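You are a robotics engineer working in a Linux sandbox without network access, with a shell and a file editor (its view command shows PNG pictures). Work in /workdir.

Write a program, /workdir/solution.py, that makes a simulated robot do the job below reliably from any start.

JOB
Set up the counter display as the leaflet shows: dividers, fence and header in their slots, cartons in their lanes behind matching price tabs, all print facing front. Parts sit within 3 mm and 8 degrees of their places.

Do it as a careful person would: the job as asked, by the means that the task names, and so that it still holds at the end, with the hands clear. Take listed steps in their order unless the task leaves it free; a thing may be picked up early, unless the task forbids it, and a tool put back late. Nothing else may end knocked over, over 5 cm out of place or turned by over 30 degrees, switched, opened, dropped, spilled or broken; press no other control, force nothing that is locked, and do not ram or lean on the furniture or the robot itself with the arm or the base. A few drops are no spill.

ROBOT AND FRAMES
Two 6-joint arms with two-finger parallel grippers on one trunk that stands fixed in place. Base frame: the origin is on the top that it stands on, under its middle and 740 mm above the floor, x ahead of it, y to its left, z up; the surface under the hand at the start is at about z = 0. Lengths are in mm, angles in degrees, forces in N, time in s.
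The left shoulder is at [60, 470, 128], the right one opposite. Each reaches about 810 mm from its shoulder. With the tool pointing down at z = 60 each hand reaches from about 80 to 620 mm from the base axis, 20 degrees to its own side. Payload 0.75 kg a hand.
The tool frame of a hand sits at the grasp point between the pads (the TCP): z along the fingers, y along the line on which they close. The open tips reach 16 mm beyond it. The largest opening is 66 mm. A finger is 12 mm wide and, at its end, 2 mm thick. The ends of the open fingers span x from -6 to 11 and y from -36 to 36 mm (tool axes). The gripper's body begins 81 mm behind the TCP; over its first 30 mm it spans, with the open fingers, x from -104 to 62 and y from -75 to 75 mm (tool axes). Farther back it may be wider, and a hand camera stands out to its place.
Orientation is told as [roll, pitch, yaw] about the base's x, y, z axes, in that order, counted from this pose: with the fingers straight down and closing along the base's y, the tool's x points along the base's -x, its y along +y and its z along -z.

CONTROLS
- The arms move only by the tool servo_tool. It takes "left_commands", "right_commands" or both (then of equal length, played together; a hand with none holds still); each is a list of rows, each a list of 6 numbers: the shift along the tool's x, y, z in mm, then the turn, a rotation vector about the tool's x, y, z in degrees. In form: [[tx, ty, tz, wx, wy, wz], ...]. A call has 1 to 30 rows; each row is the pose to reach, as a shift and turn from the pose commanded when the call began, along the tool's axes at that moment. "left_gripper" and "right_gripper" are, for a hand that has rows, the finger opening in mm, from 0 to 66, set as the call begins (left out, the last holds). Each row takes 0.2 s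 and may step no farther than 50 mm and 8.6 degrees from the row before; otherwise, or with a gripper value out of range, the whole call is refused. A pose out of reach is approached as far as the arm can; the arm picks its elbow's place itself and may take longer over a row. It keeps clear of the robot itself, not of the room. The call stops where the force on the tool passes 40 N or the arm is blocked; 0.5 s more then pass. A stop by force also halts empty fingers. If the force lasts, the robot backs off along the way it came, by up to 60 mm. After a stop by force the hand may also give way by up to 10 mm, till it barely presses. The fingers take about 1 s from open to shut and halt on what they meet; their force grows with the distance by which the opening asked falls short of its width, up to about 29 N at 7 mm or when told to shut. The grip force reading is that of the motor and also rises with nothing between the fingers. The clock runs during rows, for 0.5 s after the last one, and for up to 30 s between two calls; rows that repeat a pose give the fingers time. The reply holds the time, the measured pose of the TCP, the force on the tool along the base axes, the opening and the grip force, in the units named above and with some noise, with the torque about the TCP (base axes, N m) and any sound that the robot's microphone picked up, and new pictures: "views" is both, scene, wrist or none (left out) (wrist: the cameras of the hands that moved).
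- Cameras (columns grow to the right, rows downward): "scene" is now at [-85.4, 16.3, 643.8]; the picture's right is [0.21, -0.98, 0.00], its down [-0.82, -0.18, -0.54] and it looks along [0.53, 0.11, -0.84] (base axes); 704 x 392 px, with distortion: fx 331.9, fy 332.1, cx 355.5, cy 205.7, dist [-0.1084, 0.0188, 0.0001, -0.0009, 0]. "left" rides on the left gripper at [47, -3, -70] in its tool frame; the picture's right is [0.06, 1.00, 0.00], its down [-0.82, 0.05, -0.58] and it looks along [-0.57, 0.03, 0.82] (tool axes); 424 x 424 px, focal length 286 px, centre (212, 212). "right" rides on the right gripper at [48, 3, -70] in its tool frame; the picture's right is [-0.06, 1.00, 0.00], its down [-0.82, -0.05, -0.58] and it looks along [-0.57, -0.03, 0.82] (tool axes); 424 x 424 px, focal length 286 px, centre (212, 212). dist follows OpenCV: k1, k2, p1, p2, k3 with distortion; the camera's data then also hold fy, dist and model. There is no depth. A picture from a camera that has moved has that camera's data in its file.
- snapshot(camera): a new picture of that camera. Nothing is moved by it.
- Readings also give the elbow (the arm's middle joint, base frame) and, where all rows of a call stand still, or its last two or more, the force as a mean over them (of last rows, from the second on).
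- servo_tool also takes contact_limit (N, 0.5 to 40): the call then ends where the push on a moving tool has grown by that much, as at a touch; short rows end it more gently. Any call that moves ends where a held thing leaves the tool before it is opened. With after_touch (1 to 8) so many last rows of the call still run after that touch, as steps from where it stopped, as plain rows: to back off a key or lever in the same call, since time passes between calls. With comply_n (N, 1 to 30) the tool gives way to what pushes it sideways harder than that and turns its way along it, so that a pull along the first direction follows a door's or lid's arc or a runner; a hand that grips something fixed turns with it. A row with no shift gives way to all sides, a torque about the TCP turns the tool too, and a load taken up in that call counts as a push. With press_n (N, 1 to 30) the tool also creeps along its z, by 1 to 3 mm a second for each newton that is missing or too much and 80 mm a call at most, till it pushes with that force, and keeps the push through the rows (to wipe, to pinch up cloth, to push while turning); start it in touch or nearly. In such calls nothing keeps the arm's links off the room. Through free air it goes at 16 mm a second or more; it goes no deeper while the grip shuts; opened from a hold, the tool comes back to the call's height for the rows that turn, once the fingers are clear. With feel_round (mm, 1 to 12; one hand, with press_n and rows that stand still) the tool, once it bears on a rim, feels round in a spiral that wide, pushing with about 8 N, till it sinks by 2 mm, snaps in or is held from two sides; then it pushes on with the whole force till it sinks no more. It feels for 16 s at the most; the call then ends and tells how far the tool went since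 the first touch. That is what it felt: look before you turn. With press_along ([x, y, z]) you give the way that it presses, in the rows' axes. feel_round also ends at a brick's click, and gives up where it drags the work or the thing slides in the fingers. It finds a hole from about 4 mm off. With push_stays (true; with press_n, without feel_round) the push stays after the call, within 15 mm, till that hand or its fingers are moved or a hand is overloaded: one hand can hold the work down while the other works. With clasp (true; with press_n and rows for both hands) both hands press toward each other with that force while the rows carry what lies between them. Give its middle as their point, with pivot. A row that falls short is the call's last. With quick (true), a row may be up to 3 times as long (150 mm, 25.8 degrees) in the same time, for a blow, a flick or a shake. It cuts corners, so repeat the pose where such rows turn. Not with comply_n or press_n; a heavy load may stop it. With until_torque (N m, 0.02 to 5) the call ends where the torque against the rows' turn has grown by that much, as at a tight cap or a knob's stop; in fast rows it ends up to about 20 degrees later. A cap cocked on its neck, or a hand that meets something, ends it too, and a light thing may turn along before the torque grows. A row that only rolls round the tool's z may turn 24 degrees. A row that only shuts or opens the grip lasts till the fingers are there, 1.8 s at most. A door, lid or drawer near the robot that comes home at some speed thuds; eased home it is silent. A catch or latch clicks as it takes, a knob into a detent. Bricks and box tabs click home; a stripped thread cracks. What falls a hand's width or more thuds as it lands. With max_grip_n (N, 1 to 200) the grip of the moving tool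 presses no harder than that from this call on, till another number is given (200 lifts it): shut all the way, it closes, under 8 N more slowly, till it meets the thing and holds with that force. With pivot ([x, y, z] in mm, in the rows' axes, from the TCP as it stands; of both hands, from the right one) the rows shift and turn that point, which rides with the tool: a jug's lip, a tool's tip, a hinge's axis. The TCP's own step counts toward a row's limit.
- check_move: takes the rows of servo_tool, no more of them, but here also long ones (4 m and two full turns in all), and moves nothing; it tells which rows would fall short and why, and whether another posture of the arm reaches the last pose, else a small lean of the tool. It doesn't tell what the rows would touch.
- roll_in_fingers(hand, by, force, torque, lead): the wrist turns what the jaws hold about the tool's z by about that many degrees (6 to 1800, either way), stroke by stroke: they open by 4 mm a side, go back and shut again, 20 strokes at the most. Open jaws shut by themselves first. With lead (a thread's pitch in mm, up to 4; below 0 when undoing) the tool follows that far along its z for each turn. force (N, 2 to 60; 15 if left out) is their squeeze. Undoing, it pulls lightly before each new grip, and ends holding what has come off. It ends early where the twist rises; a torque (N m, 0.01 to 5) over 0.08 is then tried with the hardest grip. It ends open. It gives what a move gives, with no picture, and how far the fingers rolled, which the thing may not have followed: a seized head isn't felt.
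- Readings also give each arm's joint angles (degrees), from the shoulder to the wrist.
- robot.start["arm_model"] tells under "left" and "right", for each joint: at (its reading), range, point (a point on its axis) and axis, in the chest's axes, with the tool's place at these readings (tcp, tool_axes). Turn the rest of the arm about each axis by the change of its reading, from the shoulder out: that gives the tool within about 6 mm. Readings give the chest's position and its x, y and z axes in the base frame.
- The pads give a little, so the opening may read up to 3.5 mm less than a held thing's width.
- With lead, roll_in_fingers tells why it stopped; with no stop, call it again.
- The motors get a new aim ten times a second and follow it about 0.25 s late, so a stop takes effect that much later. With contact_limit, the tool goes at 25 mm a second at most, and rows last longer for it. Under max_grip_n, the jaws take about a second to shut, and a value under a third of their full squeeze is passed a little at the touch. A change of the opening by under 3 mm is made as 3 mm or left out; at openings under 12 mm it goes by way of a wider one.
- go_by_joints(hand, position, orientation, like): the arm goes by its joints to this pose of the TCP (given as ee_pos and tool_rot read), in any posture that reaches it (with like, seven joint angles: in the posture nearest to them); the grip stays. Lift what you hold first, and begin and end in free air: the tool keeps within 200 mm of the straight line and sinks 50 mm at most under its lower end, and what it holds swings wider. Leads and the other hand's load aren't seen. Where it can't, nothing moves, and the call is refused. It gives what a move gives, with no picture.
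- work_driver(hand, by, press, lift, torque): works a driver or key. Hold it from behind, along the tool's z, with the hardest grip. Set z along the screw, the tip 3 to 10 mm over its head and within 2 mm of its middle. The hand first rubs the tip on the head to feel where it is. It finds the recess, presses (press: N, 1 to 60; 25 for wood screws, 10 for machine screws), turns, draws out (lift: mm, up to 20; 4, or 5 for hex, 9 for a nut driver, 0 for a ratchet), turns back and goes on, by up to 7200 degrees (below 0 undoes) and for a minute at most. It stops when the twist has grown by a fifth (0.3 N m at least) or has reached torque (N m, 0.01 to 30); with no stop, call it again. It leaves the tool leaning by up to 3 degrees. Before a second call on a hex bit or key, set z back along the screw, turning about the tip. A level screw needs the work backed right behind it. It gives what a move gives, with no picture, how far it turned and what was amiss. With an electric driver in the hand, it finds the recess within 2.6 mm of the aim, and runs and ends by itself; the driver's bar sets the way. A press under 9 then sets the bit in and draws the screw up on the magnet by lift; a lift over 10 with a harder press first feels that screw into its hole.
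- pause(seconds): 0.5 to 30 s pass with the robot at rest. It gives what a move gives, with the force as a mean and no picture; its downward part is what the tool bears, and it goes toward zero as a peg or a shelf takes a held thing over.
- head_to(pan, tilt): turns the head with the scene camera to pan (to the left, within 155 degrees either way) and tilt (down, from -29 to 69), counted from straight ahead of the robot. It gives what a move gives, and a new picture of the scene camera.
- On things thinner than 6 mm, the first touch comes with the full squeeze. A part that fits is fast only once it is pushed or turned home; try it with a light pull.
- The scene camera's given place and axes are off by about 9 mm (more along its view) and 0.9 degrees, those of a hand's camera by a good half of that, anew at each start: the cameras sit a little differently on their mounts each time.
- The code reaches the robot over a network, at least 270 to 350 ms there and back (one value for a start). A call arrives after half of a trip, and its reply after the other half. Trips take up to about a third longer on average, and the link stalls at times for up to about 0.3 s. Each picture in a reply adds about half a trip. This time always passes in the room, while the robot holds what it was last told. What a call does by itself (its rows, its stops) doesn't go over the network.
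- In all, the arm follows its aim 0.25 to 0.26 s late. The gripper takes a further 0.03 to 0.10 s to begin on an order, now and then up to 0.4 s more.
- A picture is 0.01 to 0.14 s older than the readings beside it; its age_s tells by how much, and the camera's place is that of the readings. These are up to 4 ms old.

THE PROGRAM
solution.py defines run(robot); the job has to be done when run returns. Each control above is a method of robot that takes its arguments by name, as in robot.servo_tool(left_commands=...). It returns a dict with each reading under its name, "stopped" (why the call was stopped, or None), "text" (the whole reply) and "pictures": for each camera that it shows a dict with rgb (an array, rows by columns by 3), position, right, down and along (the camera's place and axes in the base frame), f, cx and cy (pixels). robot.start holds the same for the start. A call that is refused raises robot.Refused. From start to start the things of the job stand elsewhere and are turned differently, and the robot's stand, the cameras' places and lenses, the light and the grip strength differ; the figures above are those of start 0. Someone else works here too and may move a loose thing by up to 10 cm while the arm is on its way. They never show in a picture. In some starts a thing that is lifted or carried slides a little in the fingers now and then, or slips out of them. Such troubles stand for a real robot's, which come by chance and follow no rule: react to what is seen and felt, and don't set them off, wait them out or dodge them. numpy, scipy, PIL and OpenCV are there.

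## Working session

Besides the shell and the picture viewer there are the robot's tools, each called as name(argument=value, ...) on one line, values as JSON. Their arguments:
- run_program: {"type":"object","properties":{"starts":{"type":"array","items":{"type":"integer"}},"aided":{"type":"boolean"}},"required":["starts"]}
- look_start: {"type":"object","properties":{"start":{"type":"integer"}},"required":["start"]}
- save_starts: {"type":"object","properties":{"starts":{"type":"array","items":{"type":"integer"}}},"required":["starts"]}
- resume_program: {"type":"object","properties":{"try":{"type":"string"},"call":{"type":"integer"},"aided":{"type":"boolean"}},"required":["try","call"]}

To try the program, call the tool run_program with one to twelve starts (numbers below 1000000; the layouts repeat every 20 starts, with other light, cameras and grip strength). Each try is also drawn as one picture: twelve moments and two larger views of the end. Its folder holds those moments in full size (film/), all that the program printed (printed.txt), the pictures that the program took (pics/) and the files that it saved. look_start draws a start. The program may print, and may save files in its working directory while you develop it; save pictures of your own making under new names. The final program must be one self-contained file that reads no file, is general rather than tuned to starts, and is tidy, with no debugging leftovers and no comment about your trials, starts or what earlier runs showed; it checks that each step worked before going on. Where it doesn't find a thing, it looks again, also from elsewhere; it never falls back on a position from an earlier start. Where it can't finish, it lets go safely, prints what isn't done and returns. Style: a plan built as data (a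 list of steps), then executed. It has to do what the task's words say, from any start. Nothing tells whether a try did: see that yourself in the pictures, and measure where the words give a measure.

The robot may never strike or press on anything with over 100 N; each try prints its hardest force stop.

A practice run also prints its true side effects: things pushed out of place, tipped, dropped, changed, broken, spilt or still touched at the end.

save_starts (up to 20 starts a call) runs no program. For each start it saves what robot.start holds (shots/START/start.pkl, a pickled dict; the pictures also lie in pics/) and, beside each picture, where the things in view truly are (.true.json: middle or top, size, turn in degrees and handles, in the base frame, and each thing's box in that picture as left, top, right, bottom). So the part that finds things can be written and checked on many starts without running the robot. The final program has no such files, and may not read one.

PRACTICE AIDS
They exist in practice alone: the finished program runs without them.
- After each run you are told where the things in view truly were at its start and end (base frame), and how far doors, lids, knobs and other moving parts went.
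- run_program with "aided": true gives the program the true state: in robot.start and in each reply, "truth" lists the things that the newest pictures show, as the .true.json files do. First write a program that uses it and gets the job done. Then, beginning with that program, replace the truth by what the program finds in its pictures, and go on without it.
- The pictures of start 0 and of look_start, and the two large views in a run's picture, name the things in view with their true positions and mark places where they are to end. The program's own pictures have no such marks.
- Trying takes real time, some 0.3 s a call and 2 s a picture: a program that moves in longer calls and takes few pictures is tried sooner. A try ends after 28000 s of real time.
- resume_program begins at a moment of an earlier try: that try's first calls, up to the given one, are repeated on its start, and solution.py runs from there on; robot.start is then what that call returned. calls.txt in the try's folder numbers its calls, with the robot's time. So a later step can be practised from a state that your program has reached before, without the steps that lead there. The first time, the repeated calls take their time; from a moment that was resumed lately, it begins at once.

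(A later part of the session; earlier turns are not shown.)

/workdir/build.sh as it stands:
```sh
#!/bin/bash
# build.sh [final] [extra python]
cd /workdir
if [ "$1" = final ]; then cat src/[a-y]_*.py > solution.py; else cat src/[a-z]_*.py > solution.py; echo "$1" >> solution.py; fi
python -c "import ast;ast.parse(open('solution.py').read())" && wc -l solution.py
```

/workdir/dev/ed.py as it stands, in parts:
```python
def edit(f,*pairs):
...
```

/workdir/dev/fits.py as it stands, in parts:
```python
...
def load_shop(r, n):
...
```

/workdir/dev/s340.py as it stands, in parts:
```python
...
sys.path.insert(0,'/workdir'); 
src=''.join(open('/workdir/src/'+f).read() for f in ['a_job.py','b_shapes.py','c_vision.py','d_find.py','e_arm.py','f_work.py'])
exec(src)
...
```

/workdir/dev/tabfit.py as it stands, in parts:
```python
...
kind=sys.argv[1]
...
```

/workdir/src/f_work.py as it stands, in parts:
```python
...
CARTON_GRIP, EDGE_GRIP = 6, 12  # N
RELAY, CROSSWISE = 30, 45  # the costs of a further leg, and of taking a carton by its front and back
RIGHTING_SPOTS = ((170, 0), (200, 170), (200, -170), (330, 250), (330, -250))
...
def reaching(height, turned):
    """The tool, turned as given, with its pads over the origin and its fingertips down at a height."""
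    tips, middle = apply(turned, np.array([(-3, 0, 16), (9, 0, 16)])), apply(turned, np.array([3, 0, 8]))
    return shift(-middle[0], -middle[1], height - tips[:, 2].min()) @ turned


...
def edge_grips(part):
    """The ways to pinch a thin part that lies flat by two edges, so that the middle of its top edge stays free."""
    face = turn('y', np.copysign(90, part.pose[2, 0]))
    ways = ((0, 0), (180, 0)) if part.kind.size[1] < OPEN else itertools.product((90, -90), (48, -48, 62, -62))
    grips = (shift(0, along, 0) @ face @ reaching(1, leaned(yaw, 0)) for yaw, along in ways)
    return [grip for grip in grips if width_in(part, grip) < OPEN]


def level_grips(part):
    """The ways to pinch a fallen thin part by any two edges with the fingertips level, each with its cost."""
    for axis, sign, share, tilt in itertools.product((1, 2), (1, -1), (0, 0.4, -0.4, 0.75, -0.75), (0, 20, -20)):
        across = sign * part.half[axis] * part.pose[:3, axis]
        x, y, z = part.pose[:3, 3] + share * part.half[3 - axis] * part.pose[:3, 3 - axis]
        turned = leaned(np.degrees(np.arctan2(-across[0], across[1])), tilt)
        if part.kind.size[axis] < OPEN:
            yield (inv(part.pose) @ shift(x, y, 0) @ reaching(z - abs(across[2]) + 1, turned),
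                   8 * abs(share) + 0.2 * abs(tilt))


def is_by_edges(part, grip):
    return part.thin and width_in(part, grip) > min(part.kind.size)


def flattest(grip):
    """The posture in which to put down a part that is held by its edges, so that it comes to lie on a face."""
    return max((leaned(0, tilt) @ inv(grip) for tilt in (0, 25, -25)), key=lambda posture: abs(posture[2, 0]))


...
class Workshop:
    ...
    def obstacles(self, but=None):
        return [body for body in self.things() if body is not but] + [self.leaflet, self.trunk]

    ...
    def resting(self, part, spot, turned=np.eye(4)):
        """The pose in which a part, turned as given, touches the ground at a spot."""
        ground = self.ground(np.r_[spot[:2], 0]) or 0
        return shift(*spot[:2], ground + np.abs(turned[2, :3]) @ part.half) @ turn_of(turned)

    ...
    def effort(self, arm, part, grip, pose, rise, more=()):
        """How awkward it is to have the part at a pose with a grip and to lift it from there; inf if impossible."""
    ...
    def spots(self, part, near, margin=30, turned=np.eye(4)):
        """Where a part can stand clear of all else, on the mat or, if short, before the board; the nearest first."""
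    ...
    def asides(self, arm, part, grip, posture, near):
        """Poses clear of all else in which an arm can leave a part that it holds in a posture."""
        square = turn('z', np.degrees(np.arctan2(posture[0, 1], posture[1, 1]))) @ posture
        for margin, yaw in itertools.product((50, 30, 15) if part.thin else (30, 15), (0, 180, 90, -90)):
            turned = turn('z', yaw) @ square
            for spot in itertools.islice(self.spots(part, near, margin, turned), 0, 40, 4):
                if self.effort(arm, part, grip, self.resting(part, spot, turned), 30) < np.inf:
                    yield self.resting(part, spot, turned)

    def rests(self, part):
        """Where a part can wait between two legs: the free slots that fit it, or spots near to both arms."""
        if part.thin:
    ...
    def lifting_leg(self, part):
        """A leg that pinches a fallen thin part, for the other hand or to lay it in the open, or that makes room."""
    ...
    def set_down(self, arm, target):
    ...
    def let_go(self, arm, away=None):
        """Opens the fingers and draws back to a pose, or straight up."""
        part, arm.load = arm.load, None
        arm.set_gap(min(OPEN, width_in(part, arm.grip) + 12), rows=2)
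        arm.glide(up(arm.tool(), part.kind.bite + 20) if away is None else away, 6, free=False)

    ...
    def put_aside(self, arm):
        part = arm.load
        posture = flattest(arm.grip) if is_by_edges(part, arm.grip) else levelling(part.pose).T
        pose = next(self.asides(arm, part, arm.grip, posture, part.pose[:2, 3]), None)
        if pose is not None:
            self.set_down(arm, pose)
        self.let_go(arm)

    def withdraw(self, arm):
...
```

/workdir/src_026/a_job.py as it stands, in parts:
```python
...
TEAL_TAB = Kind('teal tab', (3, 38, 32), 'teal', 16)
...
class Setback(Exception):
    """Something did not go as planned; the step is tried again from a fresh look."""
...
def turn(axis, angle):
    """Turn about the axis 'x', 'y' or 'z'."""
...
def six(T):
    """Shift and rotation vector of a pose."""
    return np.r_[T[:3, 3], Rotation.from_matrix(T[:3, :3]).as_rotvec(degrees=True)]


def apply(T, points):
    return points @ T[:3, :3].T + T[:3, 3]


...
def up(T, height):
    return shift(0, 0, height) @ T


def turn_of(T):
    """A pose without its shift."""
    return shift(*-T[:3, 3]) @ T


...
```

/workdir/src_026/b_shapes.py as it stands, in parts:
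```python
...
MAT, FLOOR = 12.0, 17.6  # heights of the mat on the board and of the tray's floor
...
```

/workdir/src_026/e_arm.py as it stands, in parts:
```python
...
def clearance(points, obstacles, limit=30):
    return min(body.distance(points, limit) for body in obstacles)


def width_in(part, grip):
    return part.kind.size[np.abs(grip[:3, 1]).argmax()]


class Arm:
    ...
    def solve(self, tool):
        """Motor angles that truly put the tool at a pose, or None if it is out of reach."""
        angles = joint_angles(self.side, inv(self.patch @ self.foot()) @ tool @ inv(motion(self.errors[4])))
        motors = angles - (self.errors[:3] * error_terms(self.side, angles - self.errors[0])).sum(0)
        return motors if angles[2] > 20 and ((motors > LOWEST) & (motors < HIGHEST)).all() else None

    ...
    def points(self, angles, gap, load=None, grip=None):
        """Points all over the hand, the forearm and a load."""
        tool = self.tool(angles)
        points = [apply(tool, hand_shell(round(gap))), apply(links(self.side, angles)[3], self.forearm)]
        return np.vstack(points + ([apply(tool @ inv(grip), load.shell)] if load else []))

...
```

```bash
cd /workdir/dev && (timeout 550 python dryflat.py 5 14 > /tmp/df.txt 2>&1 &) ; timeout 550 python dry.py 0 12 2>&1 | tail -8; sleep 5; cat /tmp/df.txt
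```

```text
layout 0 | div r y90 t38 c21  | div r y90 t20 c6  | div r y-90 t-20 c6  | div r y-90 t-20 c8  | fen r y90 t-0 c11  | pur l y-90 t-0 c20  | tea l y-90 t-0 c19  | ora l y-90 t20 c30  | tea l y180 t38 c23  | tea l y-0 t-20 c19  | tea l y-0 t-20 c24  | peg l y-0 t-0 c10  | peg l y-0 t-0 c10  | peg l y-0 t-0 c11  | str l y-0 t-20 c6  | str l y-0 t-0 c0  | hea r y90 t-30 c9 
  placed 17
  arm-arm 19 rows 3918 cpu 20

layout 12 | div r y-90 t-10 c5  | div r y-90 t-10 c5  | div r y-90 t-10 c5  | div r y-90 t-10 c5  | fen r y90 t-0 c14  | pur l y-90 t-30 c35  | tea l y-90 t-20 c34  | ora l y-90 t-10 c23  | tea l y-0 t-0 c40 [170.   0.] | tea r y-0 t-0 c10  | tea l y-0 t-0 c40 [170.   0.] | tea r y-0 t-0 c10  | tea l y-0 t-0 c40 [170.   0.] | tea r y-0 t-0 c10  | peg l y180 t38 c27  | peg l y180 t30 c20  | peg l y-0 t-20 c42  | str l y-0 t-0 c30 [160.   0.] | str r y-0 t-0 c0  | str l y-0 t-0 c30 [160.   0.] | str r y-0 t-0 c0  | hea r y90 t-20 c6 
  placed 17
  arm-arm 23 rows 4509 cpu 26
```

```bash
sleep 120; cat /tmp/df.txt; pgrep -f dryflat
```

```text
L3 teal [-111.  186.   -4.] | tea l y-0 t-90 c35 [160.   0.] | tea r y-0 t-90 c15 AIR | tea l y-90 t-10 c21  -> ok aa 7 4s
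L3 purp [-134.   -4.   -4.] | pur r y-0 t-90 c15 AIR | pur l y-90 t-20 c27  -> ok aa 6 3s
L13 purp [-107.  131.   -4.] | pur l y-38 t-0 c27 [160.   0.] | pur r y-0 t-90 c15 AIR | pur l y-90 t-10 c21  -> ok aa 7 4s
L3 divi [ 13. -95.   2.] | div r y-45 t0 c15 AIR | div l y90 t-0 c48  | div r y-90 t-10 c4  -> ok aa 3 4s
L12 teal [-91. 141.  -4.] | tea r y180 t90 c19 AIR | tea l y-90 t-20 c21  -> ok aa 9 3s
L0 oran [-108.   96.    2.] | ora l y-180 t90 c32 [120. -80.] ! no clear way for the left arm | ora l y-0 t-90 c0 AIR | ora r y90 t-10 c21  -> ok aa 7 12s
L0 teal [-103.   88.    2.] | tea l y180 t-90 c16 AIR | tea r y90 t-0 c22  -> ok aa 6 4s
L13 divi [  25. -163.   -4.] | div r y-45 t0 c15 AIR | div l y-90 t-30 c48  -> ok aa 3 3s
L0 purp [-107.   80.    2.] | pur l y180 t-90 c15 AIR | pur r y90 t-0 c22  -> ok aa 6 4s
L12 fenc [-126. -220.   -4.] | fen r y45 t-0 c15 AIR | fen l y-90 t-20 c19  -> ok aa 10 4s
L12 purp [-93.  42.   2.] ! no way to grip the fallen purple tab ! no way to grip the fallen purple tab ! no way to grip the fallen purple tab ! no way to grip the fallen purple tab ! no way to grip the fallen purple tab -> FAILED aa 30 4s
L13 divi [  17. -175.   -4.] | div r y-45 t0 c15 AIR | div l y-90 t10 c55  | div r y-90 t-30 c16  -> ok aa 5 4s
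L12 divi [  -1. -148.   -4.] | div r y-45 t-0 c15 AIR | div l y-90 t-30 c41  | div r y-90 t-0 c0  -> ok aa 30 3s
L0 divi [  -6. -148.   -4.] | div r y45 t-0 c15 AIR | div l y-90 t-20 c32  -> ok aa 3 4s
```

```bash
cd /workdir && ./build.sh "$(cat dev/drop3_tail.py)" && tail -30 solution.py | head -12
```

```text
2106 solution.py
_run = run
def run(robot):
    t = _time.time()
    try: _run(_Proxy(robot))
    finally:
        print('cpu %.0f real %.0f' % (_time.process_time() - _S['cpu'], _time.time() - t))
        _pk.dump(dict(tray=_S['shop'].tray.pose, arms=[(a.side, a.sightings, a.errors, a.mount) for a in _S['shop'].arms]), open('state.pkl', 'wb'))
_send0, _dropped = Arm.send, set()
def _send(self, poses, **o):
    part = self.load
    if part and part.thin and part.kind not in _dropped and _sys._getframe(2).f_code.co_name == 'travel' and len(poses) > 6:
        if part.kind is not DIVIDER or _rng.random() < 0.4 or len(_S['shop'].placed) == 3:
```

run_program(starts=[349,441,452,457])

```text
start 349: the program ran to its end; ended at 1356 s after 525 calls; force stops 0; side effects: none; picture: runs/027_start349/film.png
truly, at the start (base frame, mm): lane divider middle [320.0, -165.0, 30.0], turned 0.0 degrees; lane divider middle [320.0, -220.0, 30.0], turned 0.0 degrees; lane divider middle [320.0, -275.0, 30.0], turned 0.0 degrees; lane divider middle [320.0, -330.0, 30.0], turned 0.0 degrees; front fence middle [195.0, -250.0, 30.0], turned -90.0 degrees; header panel middle [441.0, -280.0, 82.0], turned -90.0 degrees; orange price tab middle [190.0, 345.0, 28.0], turned -90.0 degrees; peg carton middle [262.0, 350.0, 41.0], turned -87.0 degrees; peg carton middle [262.0, 262.0, 41.0], turned -92.0 degrees; peg carton middle [262.0, 174.0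, 41.0], turned -89.0 degrees; teal price tab middle [190.0, 260.0, 28.0], turned -90.0 degrees; straw carton middle [422.0, 350.0, 60.0], turned -92.0 degrees; straw carton middle [422.0, 262.0, 60.0], turned -89.0 degrees; purple price tab middle [190.0, 175.0, 28.0], turned -90.0 degrees; tea light carton middle [340.0, 350.0, 41.0], turned -89.0 degrees; tea light carton middle [345.0, 254.0, 41.0], turned -73.0 degrees
truly, at the end (base frame, mm): lane divider middle [296.0, 87.0, 36.0], turned 0.0 degrees; lane divider middle [296.0, 29.0, 36.0], turned 0.0 degrees; lane divider middle [296.0, -17.0, 36.0], turned 0.0 degrees; lane divider middle [296.0, -78.0, 36.0], turned 0.0 degrees; front fence middle [214.0, 6.0, 36.0], turned -90.0 degrees; header panel middle [440.0, -280.0, 82.0], turned -90.0 degrees; orange price tab middle [192.0, 57.0, 34.0], turned -90.0 degrees; peg carton middle [262.0, 350.0, 41.0], turned -87.0 degrees; peg carton middle [262.0, 262.0, 41.0], turned -92.0 degrees; peg carton middle [262.0, 174.0, 41.0], turned -89.0 degrees; teal price tab middle [296.0, 5.0, 20.0], turned -10.0 degrees; straw carton middle [422.0, 350.0, 60.0], turned -92.0 degrees; straw carton middle [422.0, 262.0, 60.0], turned -89.0 degrees; purple price tab middle [192.0, -48.0, 34.0], turned -90.0 degrees; tea light carton middle [340.0, 350.0, 41.0], turned -89.0 degrees; tea light carton middle [345.0, 254.0, 41.0], turned -73.0 degrees
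the divider slipped out of the fingers; trying again
the fence slipped out of the fingers; trying again
the purple tab slipped out of the fingers; trying again
the teal tab slipped out of the fingers; trying again
the teal tab is not where it was; trying again
the teal tab is not where it was; trying again
no way to grip the fallen teal tab; trying again
no way to grip the fallen teal tab; trying again
no way to grip the fallen teal tab; trying again
no way to grip the fallen teal tab; trying again
no way to grip the fallen teal tab; trying again
no way to grip the fallen teal tab; trying again
no way to grip the fallen teal tab; trying again
no way to grip the fallen teal tab; trying again
no way to grip the fallen teal tab; trying again
the orange tab slipped out of the fingers; trying again
[0, 1, 2, 3, 4, 5, 7]
cpu 136 real 1644

start 441: the program ran to its end; ended at 1833 s after 718 calls; force stops 0; side effects: none; picture: runs/027_start441/film.png
truly, at the start (base frame, mm): lane divider middle [370.0, -215.0, 30.0], turned 0.0 degrees; lane divider middle [370.0, -270.0, 30.0], turned 0.0 degrees; lane divider middle [370.0, -325.0, 30.0], turned 0.0 degrees; lane divider middle [370.0, -380.0, 30.0], turned 0.0 degrees; front fence middle [245.0, -300.0, 30.0], turned -90.0 degrees; header panel middle [491.0, -330.0, 82.0], turned -90.0 degrees; orange price tab middle [240.0, 295.0, 28.0], turned -90.0 degrees; peg carton middle [312.0, 300.0, 41.0], turned -87.0 degrees; peg carton middle [312.0, 212.0, 41.0], turned -92.0 degrees; peg carton middle [312.0, 124.0, 41.0], turned -89.0 degrees; teal price tab middle [240.0, 210.0, 28.0], turned -90.0 degrees; straw carton middle [472.0, 300.0, 60.0], turned -92.0 degrees; straw carton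 middle [472.0, 212.0, 60.0], turned -89.0 degrees; purple price tab middle [240.0, 125.0, 28.0], turned -90.0 degrees; tea light carton middle [390.0, 300.0, 41.0], turned -89.0 degrees; tea light carton middle [390.0, 212.0, 41.0], turned -87.0 degrees
truly, at the end (base frame, mm): lane divider middle [340.0, 35.0, 36.0], turned 0.0 degrees; lane divider middle [340.0, -25.0, 36.0], turned 0.0 degrees; lane divider middle [340.0, -70.0, 36.0], turned 0.0 degrees; lane divider middle [340.0, -129.0, 36.0], turned 0.0 degrees; front fence middle [259.0, -47.0, 36.0], turned -90.0 degrees; header panel middle [483.0, -332.0, 82.0], turned -90.0 degrees; orange price tab middle [237.0, 6.0, 34.0], turned -90.0 degrees; peg carton middle [311.0, 300.0, 41.0], turned -87.0 degrees; peg carton middle [310.0, 212.0, 41.0], turned -92.0 degrees; peg carton middle [310.0, 124.0, 41.0], turned -89.0 degrees; teal price tab middle [237.0, -47.0, 34.0], turned -90.0 degrees; straw carton middle [471.0, 298.0, 60.0], turned -92.0 degrees; straw carton middle [470.0, 210.0, 60.0], turned -89.0 degrees; purple price tab middle [237.0, -100.0, 34.0], turned -89.0 degrees; tea light carton middle [389.0, 299.0, 41.0], turned -89.0 degrees; tea light carton middle [388.0, 211.0, 41.0], turned -87.0 degrees
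the divider slipped out of the fingers; trying again
the fence slipped out of the fingers; trying again
the fence would not go in; trying again
the purple tab slipped out of the fingers; trying again
the purple tab has shifted in the fingers; trying again
no clear way for the right arm; trying again
the teal tab slipped out of the fingers; trying again
the orange tab slipped out of the fingers; trying again
[0, 1, 2, 3, 4, 5, 6, 7]
cpu 154 real 2440

start 452: the program ran to its end; ended at 1835 s after 670 calls; force stops 0; side effects: none; picture: runs/027_start452/film.png
truly, at the start (base frame, mm): lane divider middle [370.0, -265.0, 30.0], turned 0.0 degrees; lane divider middle [370.0, -320.0, 30.0], turned 0.0 degrees; lane divider middle [370.0, -375.0, 30.0], turned 0.0 degrees; lane divider middle [370.0, -430.0, 30.0], turned 0.0 degrees; front fence middle [245.0, -350.0, 30.0], turned -90.0 degrees; header panel middle [493.0, -380.0, 82.0], turned -90.0 degrees; orange price tab middle [240.0, 245.0, 28.0], turned -90.0 degrees; peg carton middle [318.0, 259.0, 41.0], turned 95.0 degrees; peg carton middle [307.0, 176.0, 41.0], turned 10.0 degrees; peg carton middle [312.0, 74.0, 41.0], turned -89.0 degrees; teal price tab middle [240.0, 160.0, 28.0], turned -90.0 degrees; straw carton middle [472.0, 250.0, 60.0], turned -92.0 degrees; straw carton middle [472.0, 162.0, 60.0], turned -89.0 degrees; purple price tab middle [240.0, 75.0, 28.0], turned -90.0 degrees; tea light carton middle [390.0, 250.0, 41.0], turned -89.0 degrees; tea light carton middle [390.0, 162.0, 41.0], turned -87.0 degrees
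truly, at the end (base frame, mm): lane divider middle [346.0, -177.0, 36.0], turned 0.0 degrees; lane divider middle [345.0, -13.0, 36.0], turned 0.0 degrees; lane divider middle [346.0, -72.0, 36.0], turned 0.0 degrees; lane divider middle [346.0, -117.0, 36.0], turned 0.0 degrees; front fence middle [264.0, -95.0, 36.0], turned -90.0 degrees; header panel middle [495.0, -380.0, 82.0], turned -90.0 degrees; orange price tab middle [242.0, -42.0, 34.0], turned -90.0 degrees; peg carton middle [318.0, 259.0, 41.0], turned 95.0 degrees; peg carton middle [307.0, 176.0, 41.0], turned 10.0 degrees; peg carton middle [312.0, 74.0, 41.0], turned -89.0 degrees; teal price tab middle [242.0, -95.0, 34.0], turned -90.0 degrees; straw carton middle [472.0, 250.0, 60.0], turned -92.0 degrees; straw carton middle [472.0, 162.0, 60.0], turned -89.0 degrees; purple price tab middle [241.0, -147.0, 34.0], turned -90.0 degrees; tea light carton middle [390.0, 250.0, 41.0], turned -89.0 degrees; tea light carton middle [390.0, 162.0, 41.0], turned -87.0 degrees
the divider slipped out of the fingers; trying again
the fingers did not close on the divider; trying again
the fence slipped out of the fingers; trying again
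no clear way for the right arm; trying again
the purple tab is not where it was; trying again
the purple tab slipped out of the fingers; trying again
the teal tab slipped out of the fingers; trying again
the orange tab slipped out of the fingers; trying again
[0, 1, 2, 3, 4, 5, 6, 7]
cpu 176 real 2236

start 457: the program ran to its end; ended at 2403 s after 843 calls; force stops 0; side effects: none; picture: runs/027_start457/film.png
truly, at the start (base frame, mm): lane divider middle [370.0, -165.0, 30.0], turned 0.0 degrees; lane divider middle [370.0, -220.0, 30.0], turned 0.0 degrees; lane divider middle [370.0, -275.0, 30.0], turned 0.0 degrees; lane divider middle [370.0, -330.0, 30.0], turned 0.0 degrees; front fence middle [245.0, -250.0, 30.0], turned -90.0 degrees; header panel middle [491.0, -280.0, 82.0], turned -90.0 degrees; orange price tab middle [240.0, 345.0, 28.0], turned -90.0 degrees; peg carton middle [312.0, 350.0, 41.0], turned -87.0 degrees; peg carton middle [312.0, 262.0, 41.0], turned -92.0 degrees; peg carton middle [312.0, 174.0, 41.0], turned -89.0 degrees; teal price tab middle [240.0, 260.0, 28.0], turned -90.0 degrees; straw carton middle [472.0, 350.0, 60.0], turned -92.0 degrees; straw carton middle [472.0, 262.0, 60.0], turned -89.0 degrees; purple price tab middle [240.0, 175.0, 28.0], turned -90.0 degrees; tea light carton middle [390.0, 350.0, 41.0], turned -89.0 degrees; tea light carton middle [390.0, 262.0, 41.0], turned -87.0 degrees
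truly, at the end (base frame, mm): lane divider middle [345.0, 87.0, 36.0], turned 0.0 degrees; lane divider middle [346.0, -78.0, 36.0], turned 0.0 degrees; lane divider middle [345.0, 26.0, 36.0], turned 0.0 degrees; lane divider middle [345.0, -18.0, 36.0], turned 0.0 degrees; front fence middle [264.0, 4.0, 36.0], turned -90.0 degrees; header panel middle [490.0, -280.0, 82.0], turned -90.0 degrees; orange price tab middle [242.0, 57.0, 34.0], turned -90.0 degrees; peg carton middle [312.0, 350.0, 41.0], turned -87.0 degrees; peg carton middle [312.0, 262.0, 41.0], turned -92.0 degrees; peg carton middle [312.0, 174.0, 41.0], turned -89.0 degrees; teal price tab middle [242.0, 5.0, 34.0], turned -90.0 degrees; straw carton middle [472.0, 350.0, 60.0], turned -92.0 degrees; straw carton middle [472.0, 262.0, 60.0], turned -89.0 degrees; purple price tab middle [242.0, -48.0, 34.0], turned -90.0 degrees; tea light carton middle [390.0, 350.0, 41.0], turned -89.0 degrees; tea light carton middle [390.0, 262.0, 41.0], turned -87.0 degrees
the divider slipped out of the fingers; trying again
the fingers did not close on the divider; trying again
the fence slipped out of the fingers; trying again
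the right hand met something on its way down; trying again
the purple tab slipped out of the fingers; trying again
the teal tab slipped out of the fingers; trying again
the orange tab slipped out of the fingers; trying again
the orange tab is not where it was; trying again
the orange tab is not where it was; trying again
the orange tab is not where it was; trying again
[0, 1, 2, 3, 4, 5, 6, 7]
cpu 186 real 2663
```

```bash
cd /workdir/dev && ./tr 27.349 170 | awk '/LEG teal/{f=1} f' | head -60; ls /workdir/runs/027_start349/shop*.pkl | xargs -n1 basename | tr '\n' ' '
```

```text
[348 850s] LEG teal tab ('left', 'final', 17, 'yaw -90 tilt -0') cpu 75
[350 856s] #171 body locate teal tab 0.6 38 moved [-0.7 0.9 -0.1 -0.0 -0.6 -0.] at [-106.4 254.4 10.2 -0.0 -0.6 0.0]
[350 856s] print side 1.0
[350 856s] LEG teal tab ('left', 'final', 18, 'yaw -90 tilt -0') cpu 76
[353 866s] #172 body locate teal tab 0.7 28 moved [1.8 2.3 -0.0 -0.0 0.2 -0.0] at [-104.5 256.7 10.2 -0.1 -0.4 0.0]
[355 870s] #173 body locate teal tab 0.7 84 moved [-0.1 -0.3 0.0 -0. -0.2 -0.4] at [-104.7 256.4 10.2 -0.1 -0.6 -0.4]
[361 879s] settle left [0.2 -0.1 0.0 -0.0 0.0 -0.2]
[363 884s] glide left [0.7 -0.7 2. -0.5 -0.2 0.0] F [0.5 0.1 -2.8]
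[363 884s] PICKED teal tab left 2.0 False
[364 885s] DROP teal tab [184.4 267.2 84.]
[365 887s] SETBACK the teal tab slipped out of the fingers
[367 890s] glide left [1.2 -1.1 2.9 -0.5 -0.3 -0.3] F [1.5 -1.1 -3.1]
[370 898s] #174 body tray_in tray 0.8 327 moved [-0.0 -0.1 0. 0. -0. -0.0] at [287.9 12.1 17.6 0. -0. -0.1]
[370 898s] FORGET teal tab [185.4 264.4 28.1] survey
[385 948s] #175 body inspect teal tab 0.1 31 moved [8.3 -4.8 -3.1 -0.2 0.7 0.4] at [-109.2 243.3 7.2 -0.2 0.7 0.5]
[385 948s] #176 fallen teal tab 0.9 6 [167.2 265.1 17.1] [[0.38, -0.0, -0.9], [-0.0, -1.0, 0.0], [-0.93, 0.0, -0.3]]
[385 948s] #177 body inspect teal tab 0.7 233 moved [0.3 -0.1 0.2 -0.0 -0.7 0.4] at [-121.0 252.7 -0.8 148.5 -0.7 -101.2]
[385 948s] faces [[-0.37, 0.01, 0.9], [-0.01, -1.0, 0.0], [0.93, -0.0, 0.3]]
[385 948s] INSPECTED teal tab [167.1 265.2 16.7] [[-0.37, 0.01, 0.9], [-0.01, -1.0, 0.0], [0.93, -0.0, 0.3]]
[385 948s] LIFT teal tab left 17 True [17. 0. 3.] [-0. -1. 0.] 0
[388 964s] #178 body locate teal tab 0.8 96 moved [-0.1 0.0 -0.0 0.1 -0.4 0.0] at [-120.8 252.7 -0.8 101.6 0.5 147.8]
[393 972s] settle left [0.8 -1.3 1.3 -0.5 -0.1 -0.1]
[394 974s] glide left [0.8 1.4 -1.5 0.2 0.0 0.2] F [-1.3 0.2 -0.2]
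[395 975s] glide left [0.0 2.2 -0.4 0.6 0.2 0.1] F [-1.7 2.3 3.7]
[397 981s] glide left [-0.3 0.1 0.3 -0.3 -0.0 0.0] F [0.1 -1. -2.9]
[397 981s] PICKED teal tab left 37.4 True
[399 992s] HELD OUT left 37.4
[401 997s] #179 body locate teal tab 0.4 27 moved [-1.7 -1.1 2.8 1.6 -0.8 0.7] at [-47.9 -14.4 181.2 24.2 -30.7 68.4]
[401 997s] SETBACK the teal tab is not where it was
[402 1005s] REPLY {'heard': 'thud'}
[403 1007s] glide left [0.4 0.1 -2.6 0.3 0.0 0.2] F [0.3 -0.5 -1.8]
[406 1019s] #180 body tray_in tray 0.8 307 moved [-0.0 -0.2 0. 0. -0. -0.0] at [287.9 12.1 17.6 0. -0. -0.1]
[418 1060s] #181 body inspect teal tab 0.0 9 moved [17.0 -1.6 0.9 -0.8 -0.1 12.0] at [-41.7 0.7 190.6 18.9 -34.2 78.6]
[418 1060s] #182 fallen teal tab -0.1 4 [275.6 4.7 141.8] [[-0.76, -0.59, 0.2], [0.62, -0.52, 0.5], [-0.19, 0.62, 0.7]]
[418 1060s] #183 body inspect teal tab 0.0 6 moved [0.7 0.6 -2.4 1.5 0.9 2.6] at [-12.0 -9.8 122.9 -3.2 -51.8 -126.3]
[418 1060s] FORGET teal tab [275.9 2.4 140.5] lose
[418 1060s] SETBACK the teal tab is not where it was
[421 1073s] #184 body tray_in tray 0.8 329 moved [-0.0 -0.1 0. 0. -0. -0.0] at [287.9 12.1 17.6 0. -0. -0.0]
[436 1120s] #185 body inspect teal tab 0.0 15 moved [0.3 0.0 -1.6 1.0 -0.5 -29.1] at [-9.8 -0.6 14.3 1.1 -0.2 0.9]
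[436 1120s] #186 fallen teal tab 0.8 6 [289.3 12.1 19.2] [[0.0, 0.01, -1.0], [-0.98, 0.18, 0.0], [0.18, 0.98, 0.0]]
[436 1120s] #187 body inspect teal tab 0.6 92 moved [1.6 -0.2 0.3 0.5 0.2 1.8] at [1.5 0.0 -0.0 -59.9 74.9 62.8]
[436 1120s] faces [[-0.03, 0.01, -1.0], [-0.98, 0.19, 0.0], [0.19, 0.98, 0.0]]
[436 1120s] INSPECTED teal tab [289.5 12.3 19.1] [[0.0, 0.0, -1.0], [-0.98, 0.19, 0.0], [0.19, 0.98, 0.0]]
[436 1120s] SETBACK no way to grip the fallen teal tab
[439 1135s] #188 body tray_in tray 0.8 326 moved [-0.0 -0.1 0. 0. -0. -0.0] at [287.9 12.1 17.6 0. -0. -0.0]
[439 1135s] SETBACK no way to grip the fallen teal tab
[440 1135s] #189 body tray_in tray 0.8 327 moved [-0.0 -0.1 0. 0. -0. -0.0] at [287.9 12.2 17.6 0. -0. -0.0]
[440 1135s] SETBACK no way to grip the fallen teal tab
[441 1135s] #190 body tray_in tray 0.8 327 moved [-0.0 -0.1 0. 0. -0. -0.0] at [287.9 12.1 17.6 0. -0. -0.0]
[441 1135s] SETBACK no way to grip the fallen teal tab
[442 1135s] #191 body tray_in tray 0.8 327 moved [-0.0 -0.1 0. 0. -0. -0.0] at [287.9 12.1 17.6 0. -0. -0.0]
[442 1135s] SETBACK no way to grip the fallen teal tab
[443 1135s] #192 body tray_in tray 0.8 326 moved [-0.0 -0.1 0. 0. -0. -0.0] at [287.9 12.1 17.6 0. -0. -0.0]
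[443 1135s] SETBACK no way to grip the fallen teal tab
[444 1135s] #193 body tray_in tray 0.8 326 moved [-0.0 -0.1 0. 0. -0. -0.0] at [287.9 12.1 17.6 0. -0. -0.0]
[444 1135s] SETBACK no way to grip the fallen teal tab
[445 1135s] #194 body tray_in tray 0.8 326 moved [-0.0 -0.1 0. 0. -0. -0.0] at [287.9 12.1 17.6 0. -0. -0.0]
[445 1135s] SETBACK no way to grip the fallen teal tab
[446 1135s] #195 body tray_in tray 0.8 327 moved [-0.0 -0.1 0. 0. -0. -0.0] at [287.9 12.1 17.6 0. -0. -0.0]
[446 1135s] SETBACK no way to grip the fallen teal tab
shop147.pkl shop180.pkl shop210.pkl shop222.pkl shop227.pkl shop277.pkl shop290.pkl shop298.pkl shop348.pkl shop35.pkl shop365.pkl shop370.pkl shop401.pkl shop406.pkl shop418.pkl shop421.pkl shop436.pkl shop439.pkl shop440.pkl shop441.pkl shop442.pkl shop443.pkl shop444.pkl shop445.pkl shop446.pkl shop447.pkl shop463.pkl shop468.pkl shop6.pkl shop71.pkl shop83.pkl shop89.pkl 
```

View /workdir/runs/027_start349/film.png

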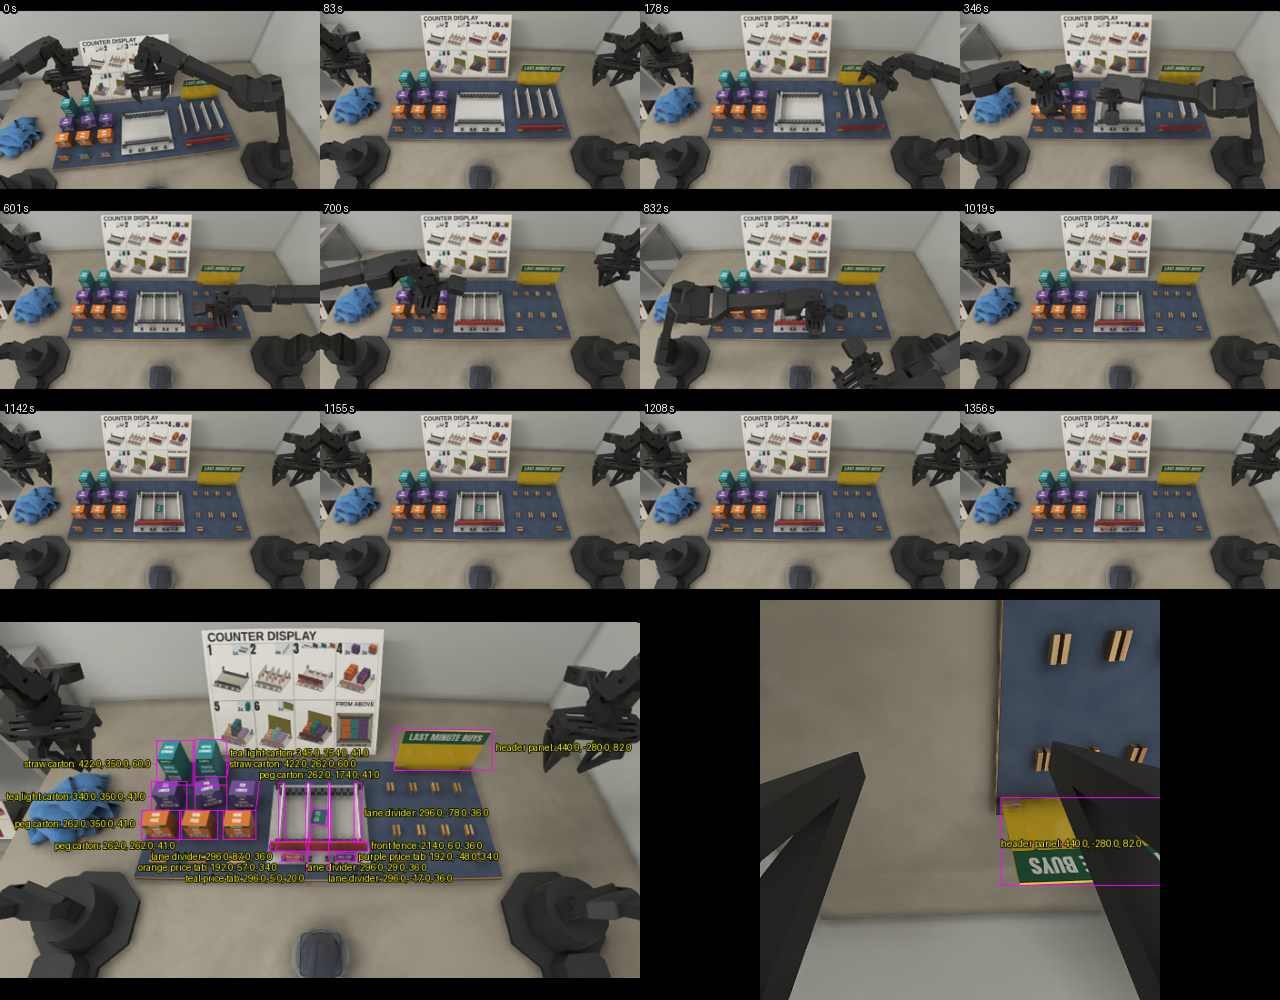

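```bash
cd /workdir/dev && sed -n 400,406p /workdir/runs/027_start349/calls.txt | cut -c1-220; python - <<'EOF'
from fits import *
w=load_shop('27.349',401)
arm=w.arms[0]; p=arm.load
print(p.kind.name, arm.grip.round(2), p.doubted, is_by_edges(p,arm.grip))
post=flattest(arm.grip); print(post.round(2)); print((post@arm.grip).round(2))
print(next(w.asides(arm,p,arm.grip,post,p.pose[:2,3]),None))
square = turn('z', np.degrees(np.arctan2(post[0, 1], post[1, 1]))) @ post
for yaw in (0,180,90,-90):
    turned=turn('z',yaw)@square
    for spot in itertools.islice(w.spots(p,p.pose[:2,3],50,turned),0,12,4):
        pose=w.resting(p,spot,turned); q=arm.solve(pose@arm.grip)
        print(yaw,spot,None if q is None else [round(clearance(arm.points(q,47),[b],10),1) for b in (w.table,w.board,w.trunk,w.tray)])
w=load_shop('27.349',436)
p=[p for p in w.loose if p.kind is TEAL_TAB][0]
for g in edge_grips(p):
    for a in w.arms:
        q=a.solve(p.pose@g)
        print(a.side, None if q is None else (q.round().tolist(), [(getattr(getattr(b,'kind',0),'name','b'),round(clearance(a.points(q,48),[b],10),1)) for b in w.obstacles(p) if clearance(a.points(q,48),[b],10)<5]))
print([(a.side,round(w.effort(a,p,g,p.pose,50))) for g,c in level_grips(p) for a in w.arms if w.effort(a,p,g,p.pose,50)<np.inf])
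EOF
```

```text
400 997.2 s servo_tool
401 997.5 s snapshot
402 1005.2 s servo_tool
403 1007.3 s servo_tool
404 1012.2 s servo_tool
405 1018.6 s servo_tool
406 1019.0 s snapshot
teal tab [[ 0.   -0.   -1.   10.62]
 [-0.   -1.    0.   -0.  ]
 [-1.    0.   -0.    2.85]
 [ 0.    0.    0.    1.  ]] True True
[[ -0.     0.     1.    -2.8 ]
 [ -0.    -1.     0.    -0.  ]
 [  1.    -0.     0.   -10.64]
 [  0.     0.     0.     1.  ]]
[[-1. -0.  0.  0.]
 [ 0.  1.  0.  0.]
 [-0.  0. -1.  0.]
 [ 0.  0.  0.  1.]]
None
left ([-62.0, 39.0, 69.0, -1.0, 74.0, -141.0], [('b', np.float64(2.5)), ('divider', np.float64(-1.4))])
right ([64.0, 42.0, 62.0, -1.0, 76.0, -15.0], [('b', np.float64(2.5)), ('divider', np.float64(-1.4))])
left ([-63.0, 39.0, 67.0, -1.0, 74.0, 38.0], [('b', np.float64(2.5)), ('divider', np.float64(4.1)), ('divider', np.float64(-0.6))])
right ([64.0, 41.0, 64.0, -1.0, 75.0, 165.0], [('b', np.float64(2.5)), ('divider', np.float64(4.1)), ('divider', np.float64(-0.6))])
[]
```

```bash
cd /workdir/dev && python - <<'EOF'
from ed import edit
edit('f_work.py',
("""        for margin, yaw in itertools.product((50, 30, 15) if part.thin else (30, 15), (0, 180, 90, -90)):
            turned = turn('z', yaw) @ square
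            for spot in itertools.islice(self.spots(part, near, margin, turned), 0, 40, 4):
                if self.effort(arm, part, grip, self.resting(part, spot, turned), 30) < np.inf:
                    yield self.resting(part, spot, turned)
""",
"""        for margin, yaw in itertools.product((50, 30, 15) if part.thin else (30, 15), (0, 180, 90, -90)):
            turned = turn('z', yaw) @ square
            sunk = min(0, apply(turn_of(turned) @ grip, FINGERTIPS)[:, 2].min() + np.abs(turned[2, :3]) @ part.half)
            for spot in itertools.islice(self.spots(part, near, margin, turned), 0, 40, 4):
                pose = up(self.resting(part, spot, turned), -sunk)  # the fingertips may get down before the part
                if self.effort(arm, part, grip, pose, 30) < np.inf:
                    yield pose
"""),
("""    tips, middle = apply(turned, np.array([(-3, 0, 16), (9, 0, 16)])), apply(turned, np.array([3, 0, 8]))
""","""    tips, middle = apply(turned, FINGERTIPS), apply(turned, np.array([3, 0, 8]))
"""),
("""RELAY, CROSSWISE = 30""","""FINGERTIPS = np.array([(-3, 0, 16), (9, 0, 16)])  # the two ends of their edge, in the tool frame
RELAY, CROSSWISE = 30"""),
("""        if pose is not None:
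            self.set_down(arm, pose)
        self.let_go(arm)
""","""        if pose is None:
            raise Setback(f'no room to put the {part.kind.name} down')
        self.set_down(arm, pose)
        self.let_go(arm)
"""))
EOF
cd /workdir && ./build.sh "" && grep -n "def hand_boxes" -A16 src/b_shapes.py && cd dev && python - <<'EOF'
from fits import *
w=load_shop('27.349',401)
arm=w.arms[0]; p=arm.load
post=flattest(arm.grip)
t=time.time(); pose=next(w.asides(arm,p,arm.grip,post,p.pose[:2,3]),None); print(pose, time.time()-t)
print(w.effort(arm,p,arm.grip,pose,30), clearance(arm.points(arm.solve(pose@arm.grip),47),w.obstacles(p),10))
# other depths and tilts of the grip
for dx in (17,14,10,6,2):
    for tilt in (0,15,-15,35,-35):
        g=arm.grip.copy(); g[0,3]=dx; g=g@turn('y',tilt); post=flattest(g)
        pose=next(w.asides(arm,p,g,post,p.pose[:2,3]),None)
        print(dx,tilt,None if pose is None else pose[:3,3].round(1),end=' | ')
    print()
EOF
```

```text
2088 solution.py
126:def hand_boxes(gap):
127-    """A hand in its tool frame."""
128-    finger = [(-4, 10, 3, 6, 16), (-10, 12, 7, -8, 6), (-14, 13, 11, -20, -8), (-18, 14, 14, -30, -20),
129-              (-30, 22, 28, -81, -30)]
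130-    boxes = [(x0, x1, side * gap / 2, side * (gap / 2 + thick), z0, z1, 'black')
131-             for x0, x1, thick, z0, z1 in finger for side in (-1, 1)]
132-    return boxes + [(-45, 62, -75, 75, -111, -81, 'black'), (-130, 30, -30, 30, -150, -90, 'black'),
133-                    (-45, 45, -45, 45, -235, -150, 'black'), (30, 64, -20, 20, -81, -60, 'black')]
134-
135-
136-# In the tray's frame: the board, the table, and the room kept free for the leaflet that leans behind the board.
137-BOARD = (-144.4, 173.2, -388.7, 386.4)
138-BOARD_BOXES = [(*BOARD, MAT - FLOOR - 1, MAT - FLOOR, 'mat'), (*BOARD, -FLOOR, MAT - FLOOR - 1, 'wood')]
139-TABLE_BOXES = [(-900, 900, -1200, 1200, -60, -FLOOR, 'table')]
140-LEAFLET_BOXES = [(BOARD[1] + 20 + 0.55 * z, 600, -260, 340, z - FLOOR, z + 50 - FLOOR, 'table')
141-                 for z in range(0, 300, 50)]
142-
None 3.816880464553833Traceback (most recent call last):
  File "<stdin>", line 6, in <module>
  File "main", line 1401, in effort
ValueError: matmul: Input operand 0 does not have enough dimensions (has 0, gufunc core with signature (n?,k),(k,m?)->(n?,m?) requires 1)
```

```bash
cd /workdir/dev && python - <<'EOF'
from fits import *
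w=load_shop('27.349',401)
arm=w.arms[0]; p=arm.load; grip=arm.grip
post=flattest(arm.grip)
square = turn('z', np.degrees(np.arctan2(post[0, 1], post[1, 1]))) @ post
for m in (50,30,15):
  for yaw in (0,180):
    turned=turn('z',yaw)@square
    sunk = min(0, apply(turn_of(turned) @ grip, FINGERTIPS)[:, 2].min() + np.abs(turned[2, :3]) @ p.half)
    for spot in itertools.islice(w.spots(p,p.pose[:2,3],m,turned),0,8,4):
        pose=up(w.resting(p,spot,turned),-sunk); q=arm.solve(pose@arm.grip)
        print(m,yaw,spot,round(sunk,1),pose[2,3].round(1),None if q is None else [round(clearance(arm.points(q,47),[b],10),1) for b in (w.table,w.board,w.trunk,w.tray)])
print(MAT,FLOOR,w.board.pose[:3,3])
EOF
grep -n "def distance" -A12 ../src/b_shapes.py
```

```text
30 0 [120   0   0] -3.8 5.4 [np.float64(-0.0), 10, np.float64(-39.9), 10]
30 0 [120 -40   0] -3.8 5.4 [np.float64(-0.0), 10, np.float64(-29.9), 10]
30 180 [120   0   0] -3.8 5.4 [np.float64(-0.0), 10, 10, 10]
30 180 [120 -40   0] -3.8 5.4 [np.float64(-0.0), 10, 10, 10]
15 0 [120   0   0] -3.8 5.4 [np.float64(-0.0), 10, np.float64(-39.9), 10]
15 0 [120 -40   0] -3.8 5.4 [np.float64(-0.0), 10, np.float64(-29.9), 10]
15 180 [120   0   0] -3.8 5.4 [np.float64(-0.0), 10, 10, 10]
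15 180 [120 -40   0] -3.8 5.4 [np.float64(-0.0), 10, 10, 10]
12.0 17.6 [288.   12.   17.6]
47:    def distance(self, points, limit):
48-        """How near the points come, up to a limit."""
49-        points = apply(inv(self.pose), points)
50-        near = ((points > self.low.min(0) - limit) & (points < self.high.max(0) + limit)).all(1)
51-        if not near.any():
52-            return limit
53-        beyond = np.maximum(self.low - points[near, None], points[near, None] - self.high)
54-        return min(limit, (norm(beyond.clip(0), axis=2) + beyond.max(2).clip(None, 0)).min())
55-
56-    def cast(self, origin, rays):
57-        """For each ray: the depth at which it meets the body, the box, and the z of that face's normal."""
58-        origin, rays = apply(inv(self.pose), origin), rays @ self.pose[:3, :3]
59-        slopes = (1 / np.where(np.abs(rays) < 1e-9, 1e-9, rays)).astype(np.float32).T[:, :, None]
```

```bash
cd /workdir/dev && python - <<'EOF'
from ed import edit
edit('f_work.py',
("""            sunk = min(0, apply(turn_of(turned) @ grip, FINGERTIPS)[:, 2].min() + np.abs(turned[2, :3]) @ part.half)
""","""            tips = apply(turn_of(turned) @ grip, FINGERTIPS)[:, 2].min() + np.abs(turned[2, :3]) @ part.half
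"""),
("""turned), -sunk)  # the fingertips may get down before the part
""","""turned), max(0, 1.5 - tips))  # the fingertips may reach past it
"""))
EOF
cd /workdir && ./build.sh "" && cd dev && python - <<'EOF'
from fits import *
w=load_shop('27.349',401)
arm=w.arms[0]; p=arm.load
for dx in (17,14,10.6,6,2):
    for tilt in (0,15,-15,35,-35):
        g=arm.grip.copy(); g[0,3]=dx; g=g@turn('y',tilt); post=flattest(g)
        pose=next(w.asides(arm,p,g,post,p.pose[:2,3]),None)
        print(dx,tilt,None if pose is None else pose[:3,3].round(1),end=' | ')
    print()
EOF
grep -l "thud" /workdir/runs/02[15]_*/trace.txt | wc -l; awk 'length>120' /workdir/src/[a-y]_*.py
```

```text
2088 solution.py
17 0 [120.  -80.    1.6] | 17 15 [430.   20.   16.2] | 17 -15 [120.    0.    4.3] | 17 35 [430.   20.   16.3] | 17 -35 [120.  -80.    4.2] | 
14 0 [120.  -80.    3.5] | 14 15 [430.   20.   16.2] | 14 -15 [120.    0.    5.5] | 14 35 [430.   20.   16.3] | 14 -35 [120.  -80.    6.5] | 
10.6 0 [120.  -80.    6.9] | 10.6 15 [430.   20.   19.3] | 10.6 -15 [120.    0.    8.9] | 10.6 35 [430.   20.   18.3] | 10.6 -35 [120.  -80.    9.8] | 
6 0 [120.  -80.   11.5] | 6 15 [430.   20.   23.8] | 6 -15 [120.  -80.   13.4] | 6 35 [430.   20.   22.9] | 6 -35 [120.  -80.   14.4] | 
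2 0 [120.  -80.   15.5] | 2 15 [430.   20.   27.8] | 2 -15 [120.  -80.   17.3] | 2 35 [430.   20.   26.8] | 2 -35 [120.  -80.   18.3] | 
0
```

```bash
cd /workdir/dev && python - <<'EOF'
from fits import *
w=load_shop('27.349',436)
p=[p for p in w.loose if p.kind is TEAL_TAB][0]
for g,c in level_grips(p):
    for skew in (0,5,-5,10,-10):
        gg=g@turn('z',skew)
        for a in w.arms:
            e=w.effort(a,p,gg,p.pose,50)
            if e<np.inf: print(a.side,skew,round(c),round(e),width_in(p,gg),(p.pose@gg)[:3,3].round())
EOF
```

```text
left -5 0 29 38 [290.  15.  36.]
right -5 0 18 38 [290.  15.  36.]
left -10 0 27 38 [290.  15.  36.]
right -10 0 15 38 [290.  15.  36.]
left -10 4 52 38 [290.  12.  38.]
right -10 4 19 38 [290.  12.  38.]
right -5 7 19 38 [291.  19.  38.]
left -10 7 48 38 [291.  19.  38.]
right -10 7 19 38 [291.  19.  38.]
left -5 3 26 38 [289.   9.  36.]
right -5 3 15 38 [289.   9.  36.]
left -10 3 27 38 [289.   9.  36.]
right -10 3 15 38 [289.   9.  36.]
left -10 10 27 38 [288.   6.  36.]
left -5 0 16 38 [289.   9.  36.]
right -5 0 31 38 [289.   9.  36.]
left -10 0 15 38 [289.   9.  36.]
right -10 0 29 38 [289.   9.  36.]
left -10 4 19 38 [290.  12.  38.]
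left -5 3 17 38 [290.  16.  36.]
right -5 3 32 38 [290.  16.  36.]
left -10 3 15 38 [290.  16.  36.]
right -10 3 29 38 [290.  16.  36.]
left -5 7 17 38 [288.   6.  38.]
left -10 7 19 38 [288.   6.  38.]
```

```bash
cd /workdir/dev && python - <<'EOF'
from ed import edit
edit('f_work.py',
("""    for axis, sign, share, tilt in itertools.product((1, 2), (1, -1), (0, 0.4, -0.4, 0.75, -0.75), (0, 20, -20)):
""","""    for axis, sign, share, (tilt, skew) in itertools.product((1, 2), (1, -1), (0, 0.4, -0.4, 0.75, -0.75),
                                                             ((0, 0), (20, 0), (-20, 0), (0, 9), (0, -9))):
"""),
("""np.arctan2(-across[0], across[1])), tilt)""","""np.arctan2(-across[0], across[1])) + skew, tilt)"""),
("""8 * abs(share) + 0.2 * abs(tilt))""","""8 * abs(share) + 0.2 * abs(tilt) + 2 * abs(skew))"""))
EOF
cd /workdir && ./build.sh "" && cd dev && python - <<'EOF'
from fits import *
w=load_shop('27.349',436)
p=[p for p in w.loose if p.kind is TEAL_TAB][0]
t=time.time(); leg=w.lifting_leg(p); print(leg.arm.side, leg.cost, six(p.pose@leg.grip), six(leg.stop), time.time()-t)
EOF
(timeout 560 python dryflat.py 11 12 > /tmp/df1.txt 2>&1 &) ; timeout 560 python dryflat.py 5 14 2>&1 | grep -E "FAILED|!" | cut -c1-250; sleep 3; cut -c1-200 /tmp/df1.txt
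```

```text
2089 solution.py
left 45.010861330619825 [289.5    9.4   36.1  129.32 125.21  -0.  ] [120.  120.    1.5  -0.   90.    0. ] 2.8661534786224365
L0 oran [-108.   96.    2.] | ora l y-180 t90 c32 [120. -80.] ! no clear way for the left arm | ora l y180 t90 c5 AIR | ora r y90 t-10 c19  -> ok aa 8 10s
L12 purp [-93.  42.   2.] ! no way to grip the fallen purple tab ! no way to grip the fallen purple tab ! no way to grip the fallen purple tab ! no way to grip the fallen purple tab ! no way to grip the fallen purple tab -> FAILED aa 30 5s

L0 divi [  17. -103.    2.] | div r y-45 t-0 c15 AIR | div l y-90 t-20 c40  -> ok aa 0 2s
L0 divi [ -23. -105.    2.] | div r y-45 t0 c15 AIR | div l y90 t38 c16  -> ok aa 26 3s
L12 purp [-111.    6.    2.] ! no way to grip the fallen purple tab ! no way to grip the fallen purple tab ! no way to grip the fallen purple tab ! no way to grip the fallen purple tab ! no way to gri
L0 divi [ -24. -102.    2.] | div r y-45 t0 c15 AIR | div l y90 t38 c16  -> ok aa 30 3s
L13 purp [-107.   96.    2.] | pur l y180 t-90 c35 [160.  80.] | pur l y180 t-90 c15 AIR ! no clear way for the left arm | pur l y-0 t90 c27 AIR | pur r y90 t-0 c18  -> ok aa 6 6s
L3 teal [-90. 216.  -4.] | tea l y180 t-81 c60 [160.  60.] | tea l y-0 t90 c15 AIR | tea r y90 t-0 c22  -> ok aa 6 4s
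L13 divi [  41. -164.   -4.] | div r y-45 t-0 c15 AIR | div l y-90 t-30 c38  -> ok aa 3 2s
L13 teal [-122.  222.   -4.] | tea l y-19 t0 c27 [160.   0.] | tea l y-0 t90 c15 AIR | tea r y90 t-0 c22  -> ok aa 6 3s
L13 purp [-101.   60.    2.] | pur l y180 t81 c56 [160.  60.] | pur r y-0 t-90 c15 AIR | pur l y-90 t-10 c21  -> ok aa 7 5s
L0 divi [  43. -142.   -4.] | div r y-45 t0 c15 AIR | div l y-90 t20 c45  | div r y-90 t-30 c9  -> ok aa 11 4s
L3 purp [-130.  125.   -4.] | pur l y-0 t-90 c15 AIR | pur r y90 t-0 c40  -> ok aa 6 3s
L12 purp [-136.  -36.   -4.] | pur r y-0 t-90 c15 AIR | pur l y-90 t-30 c39  -> ok aa 3 2s
```

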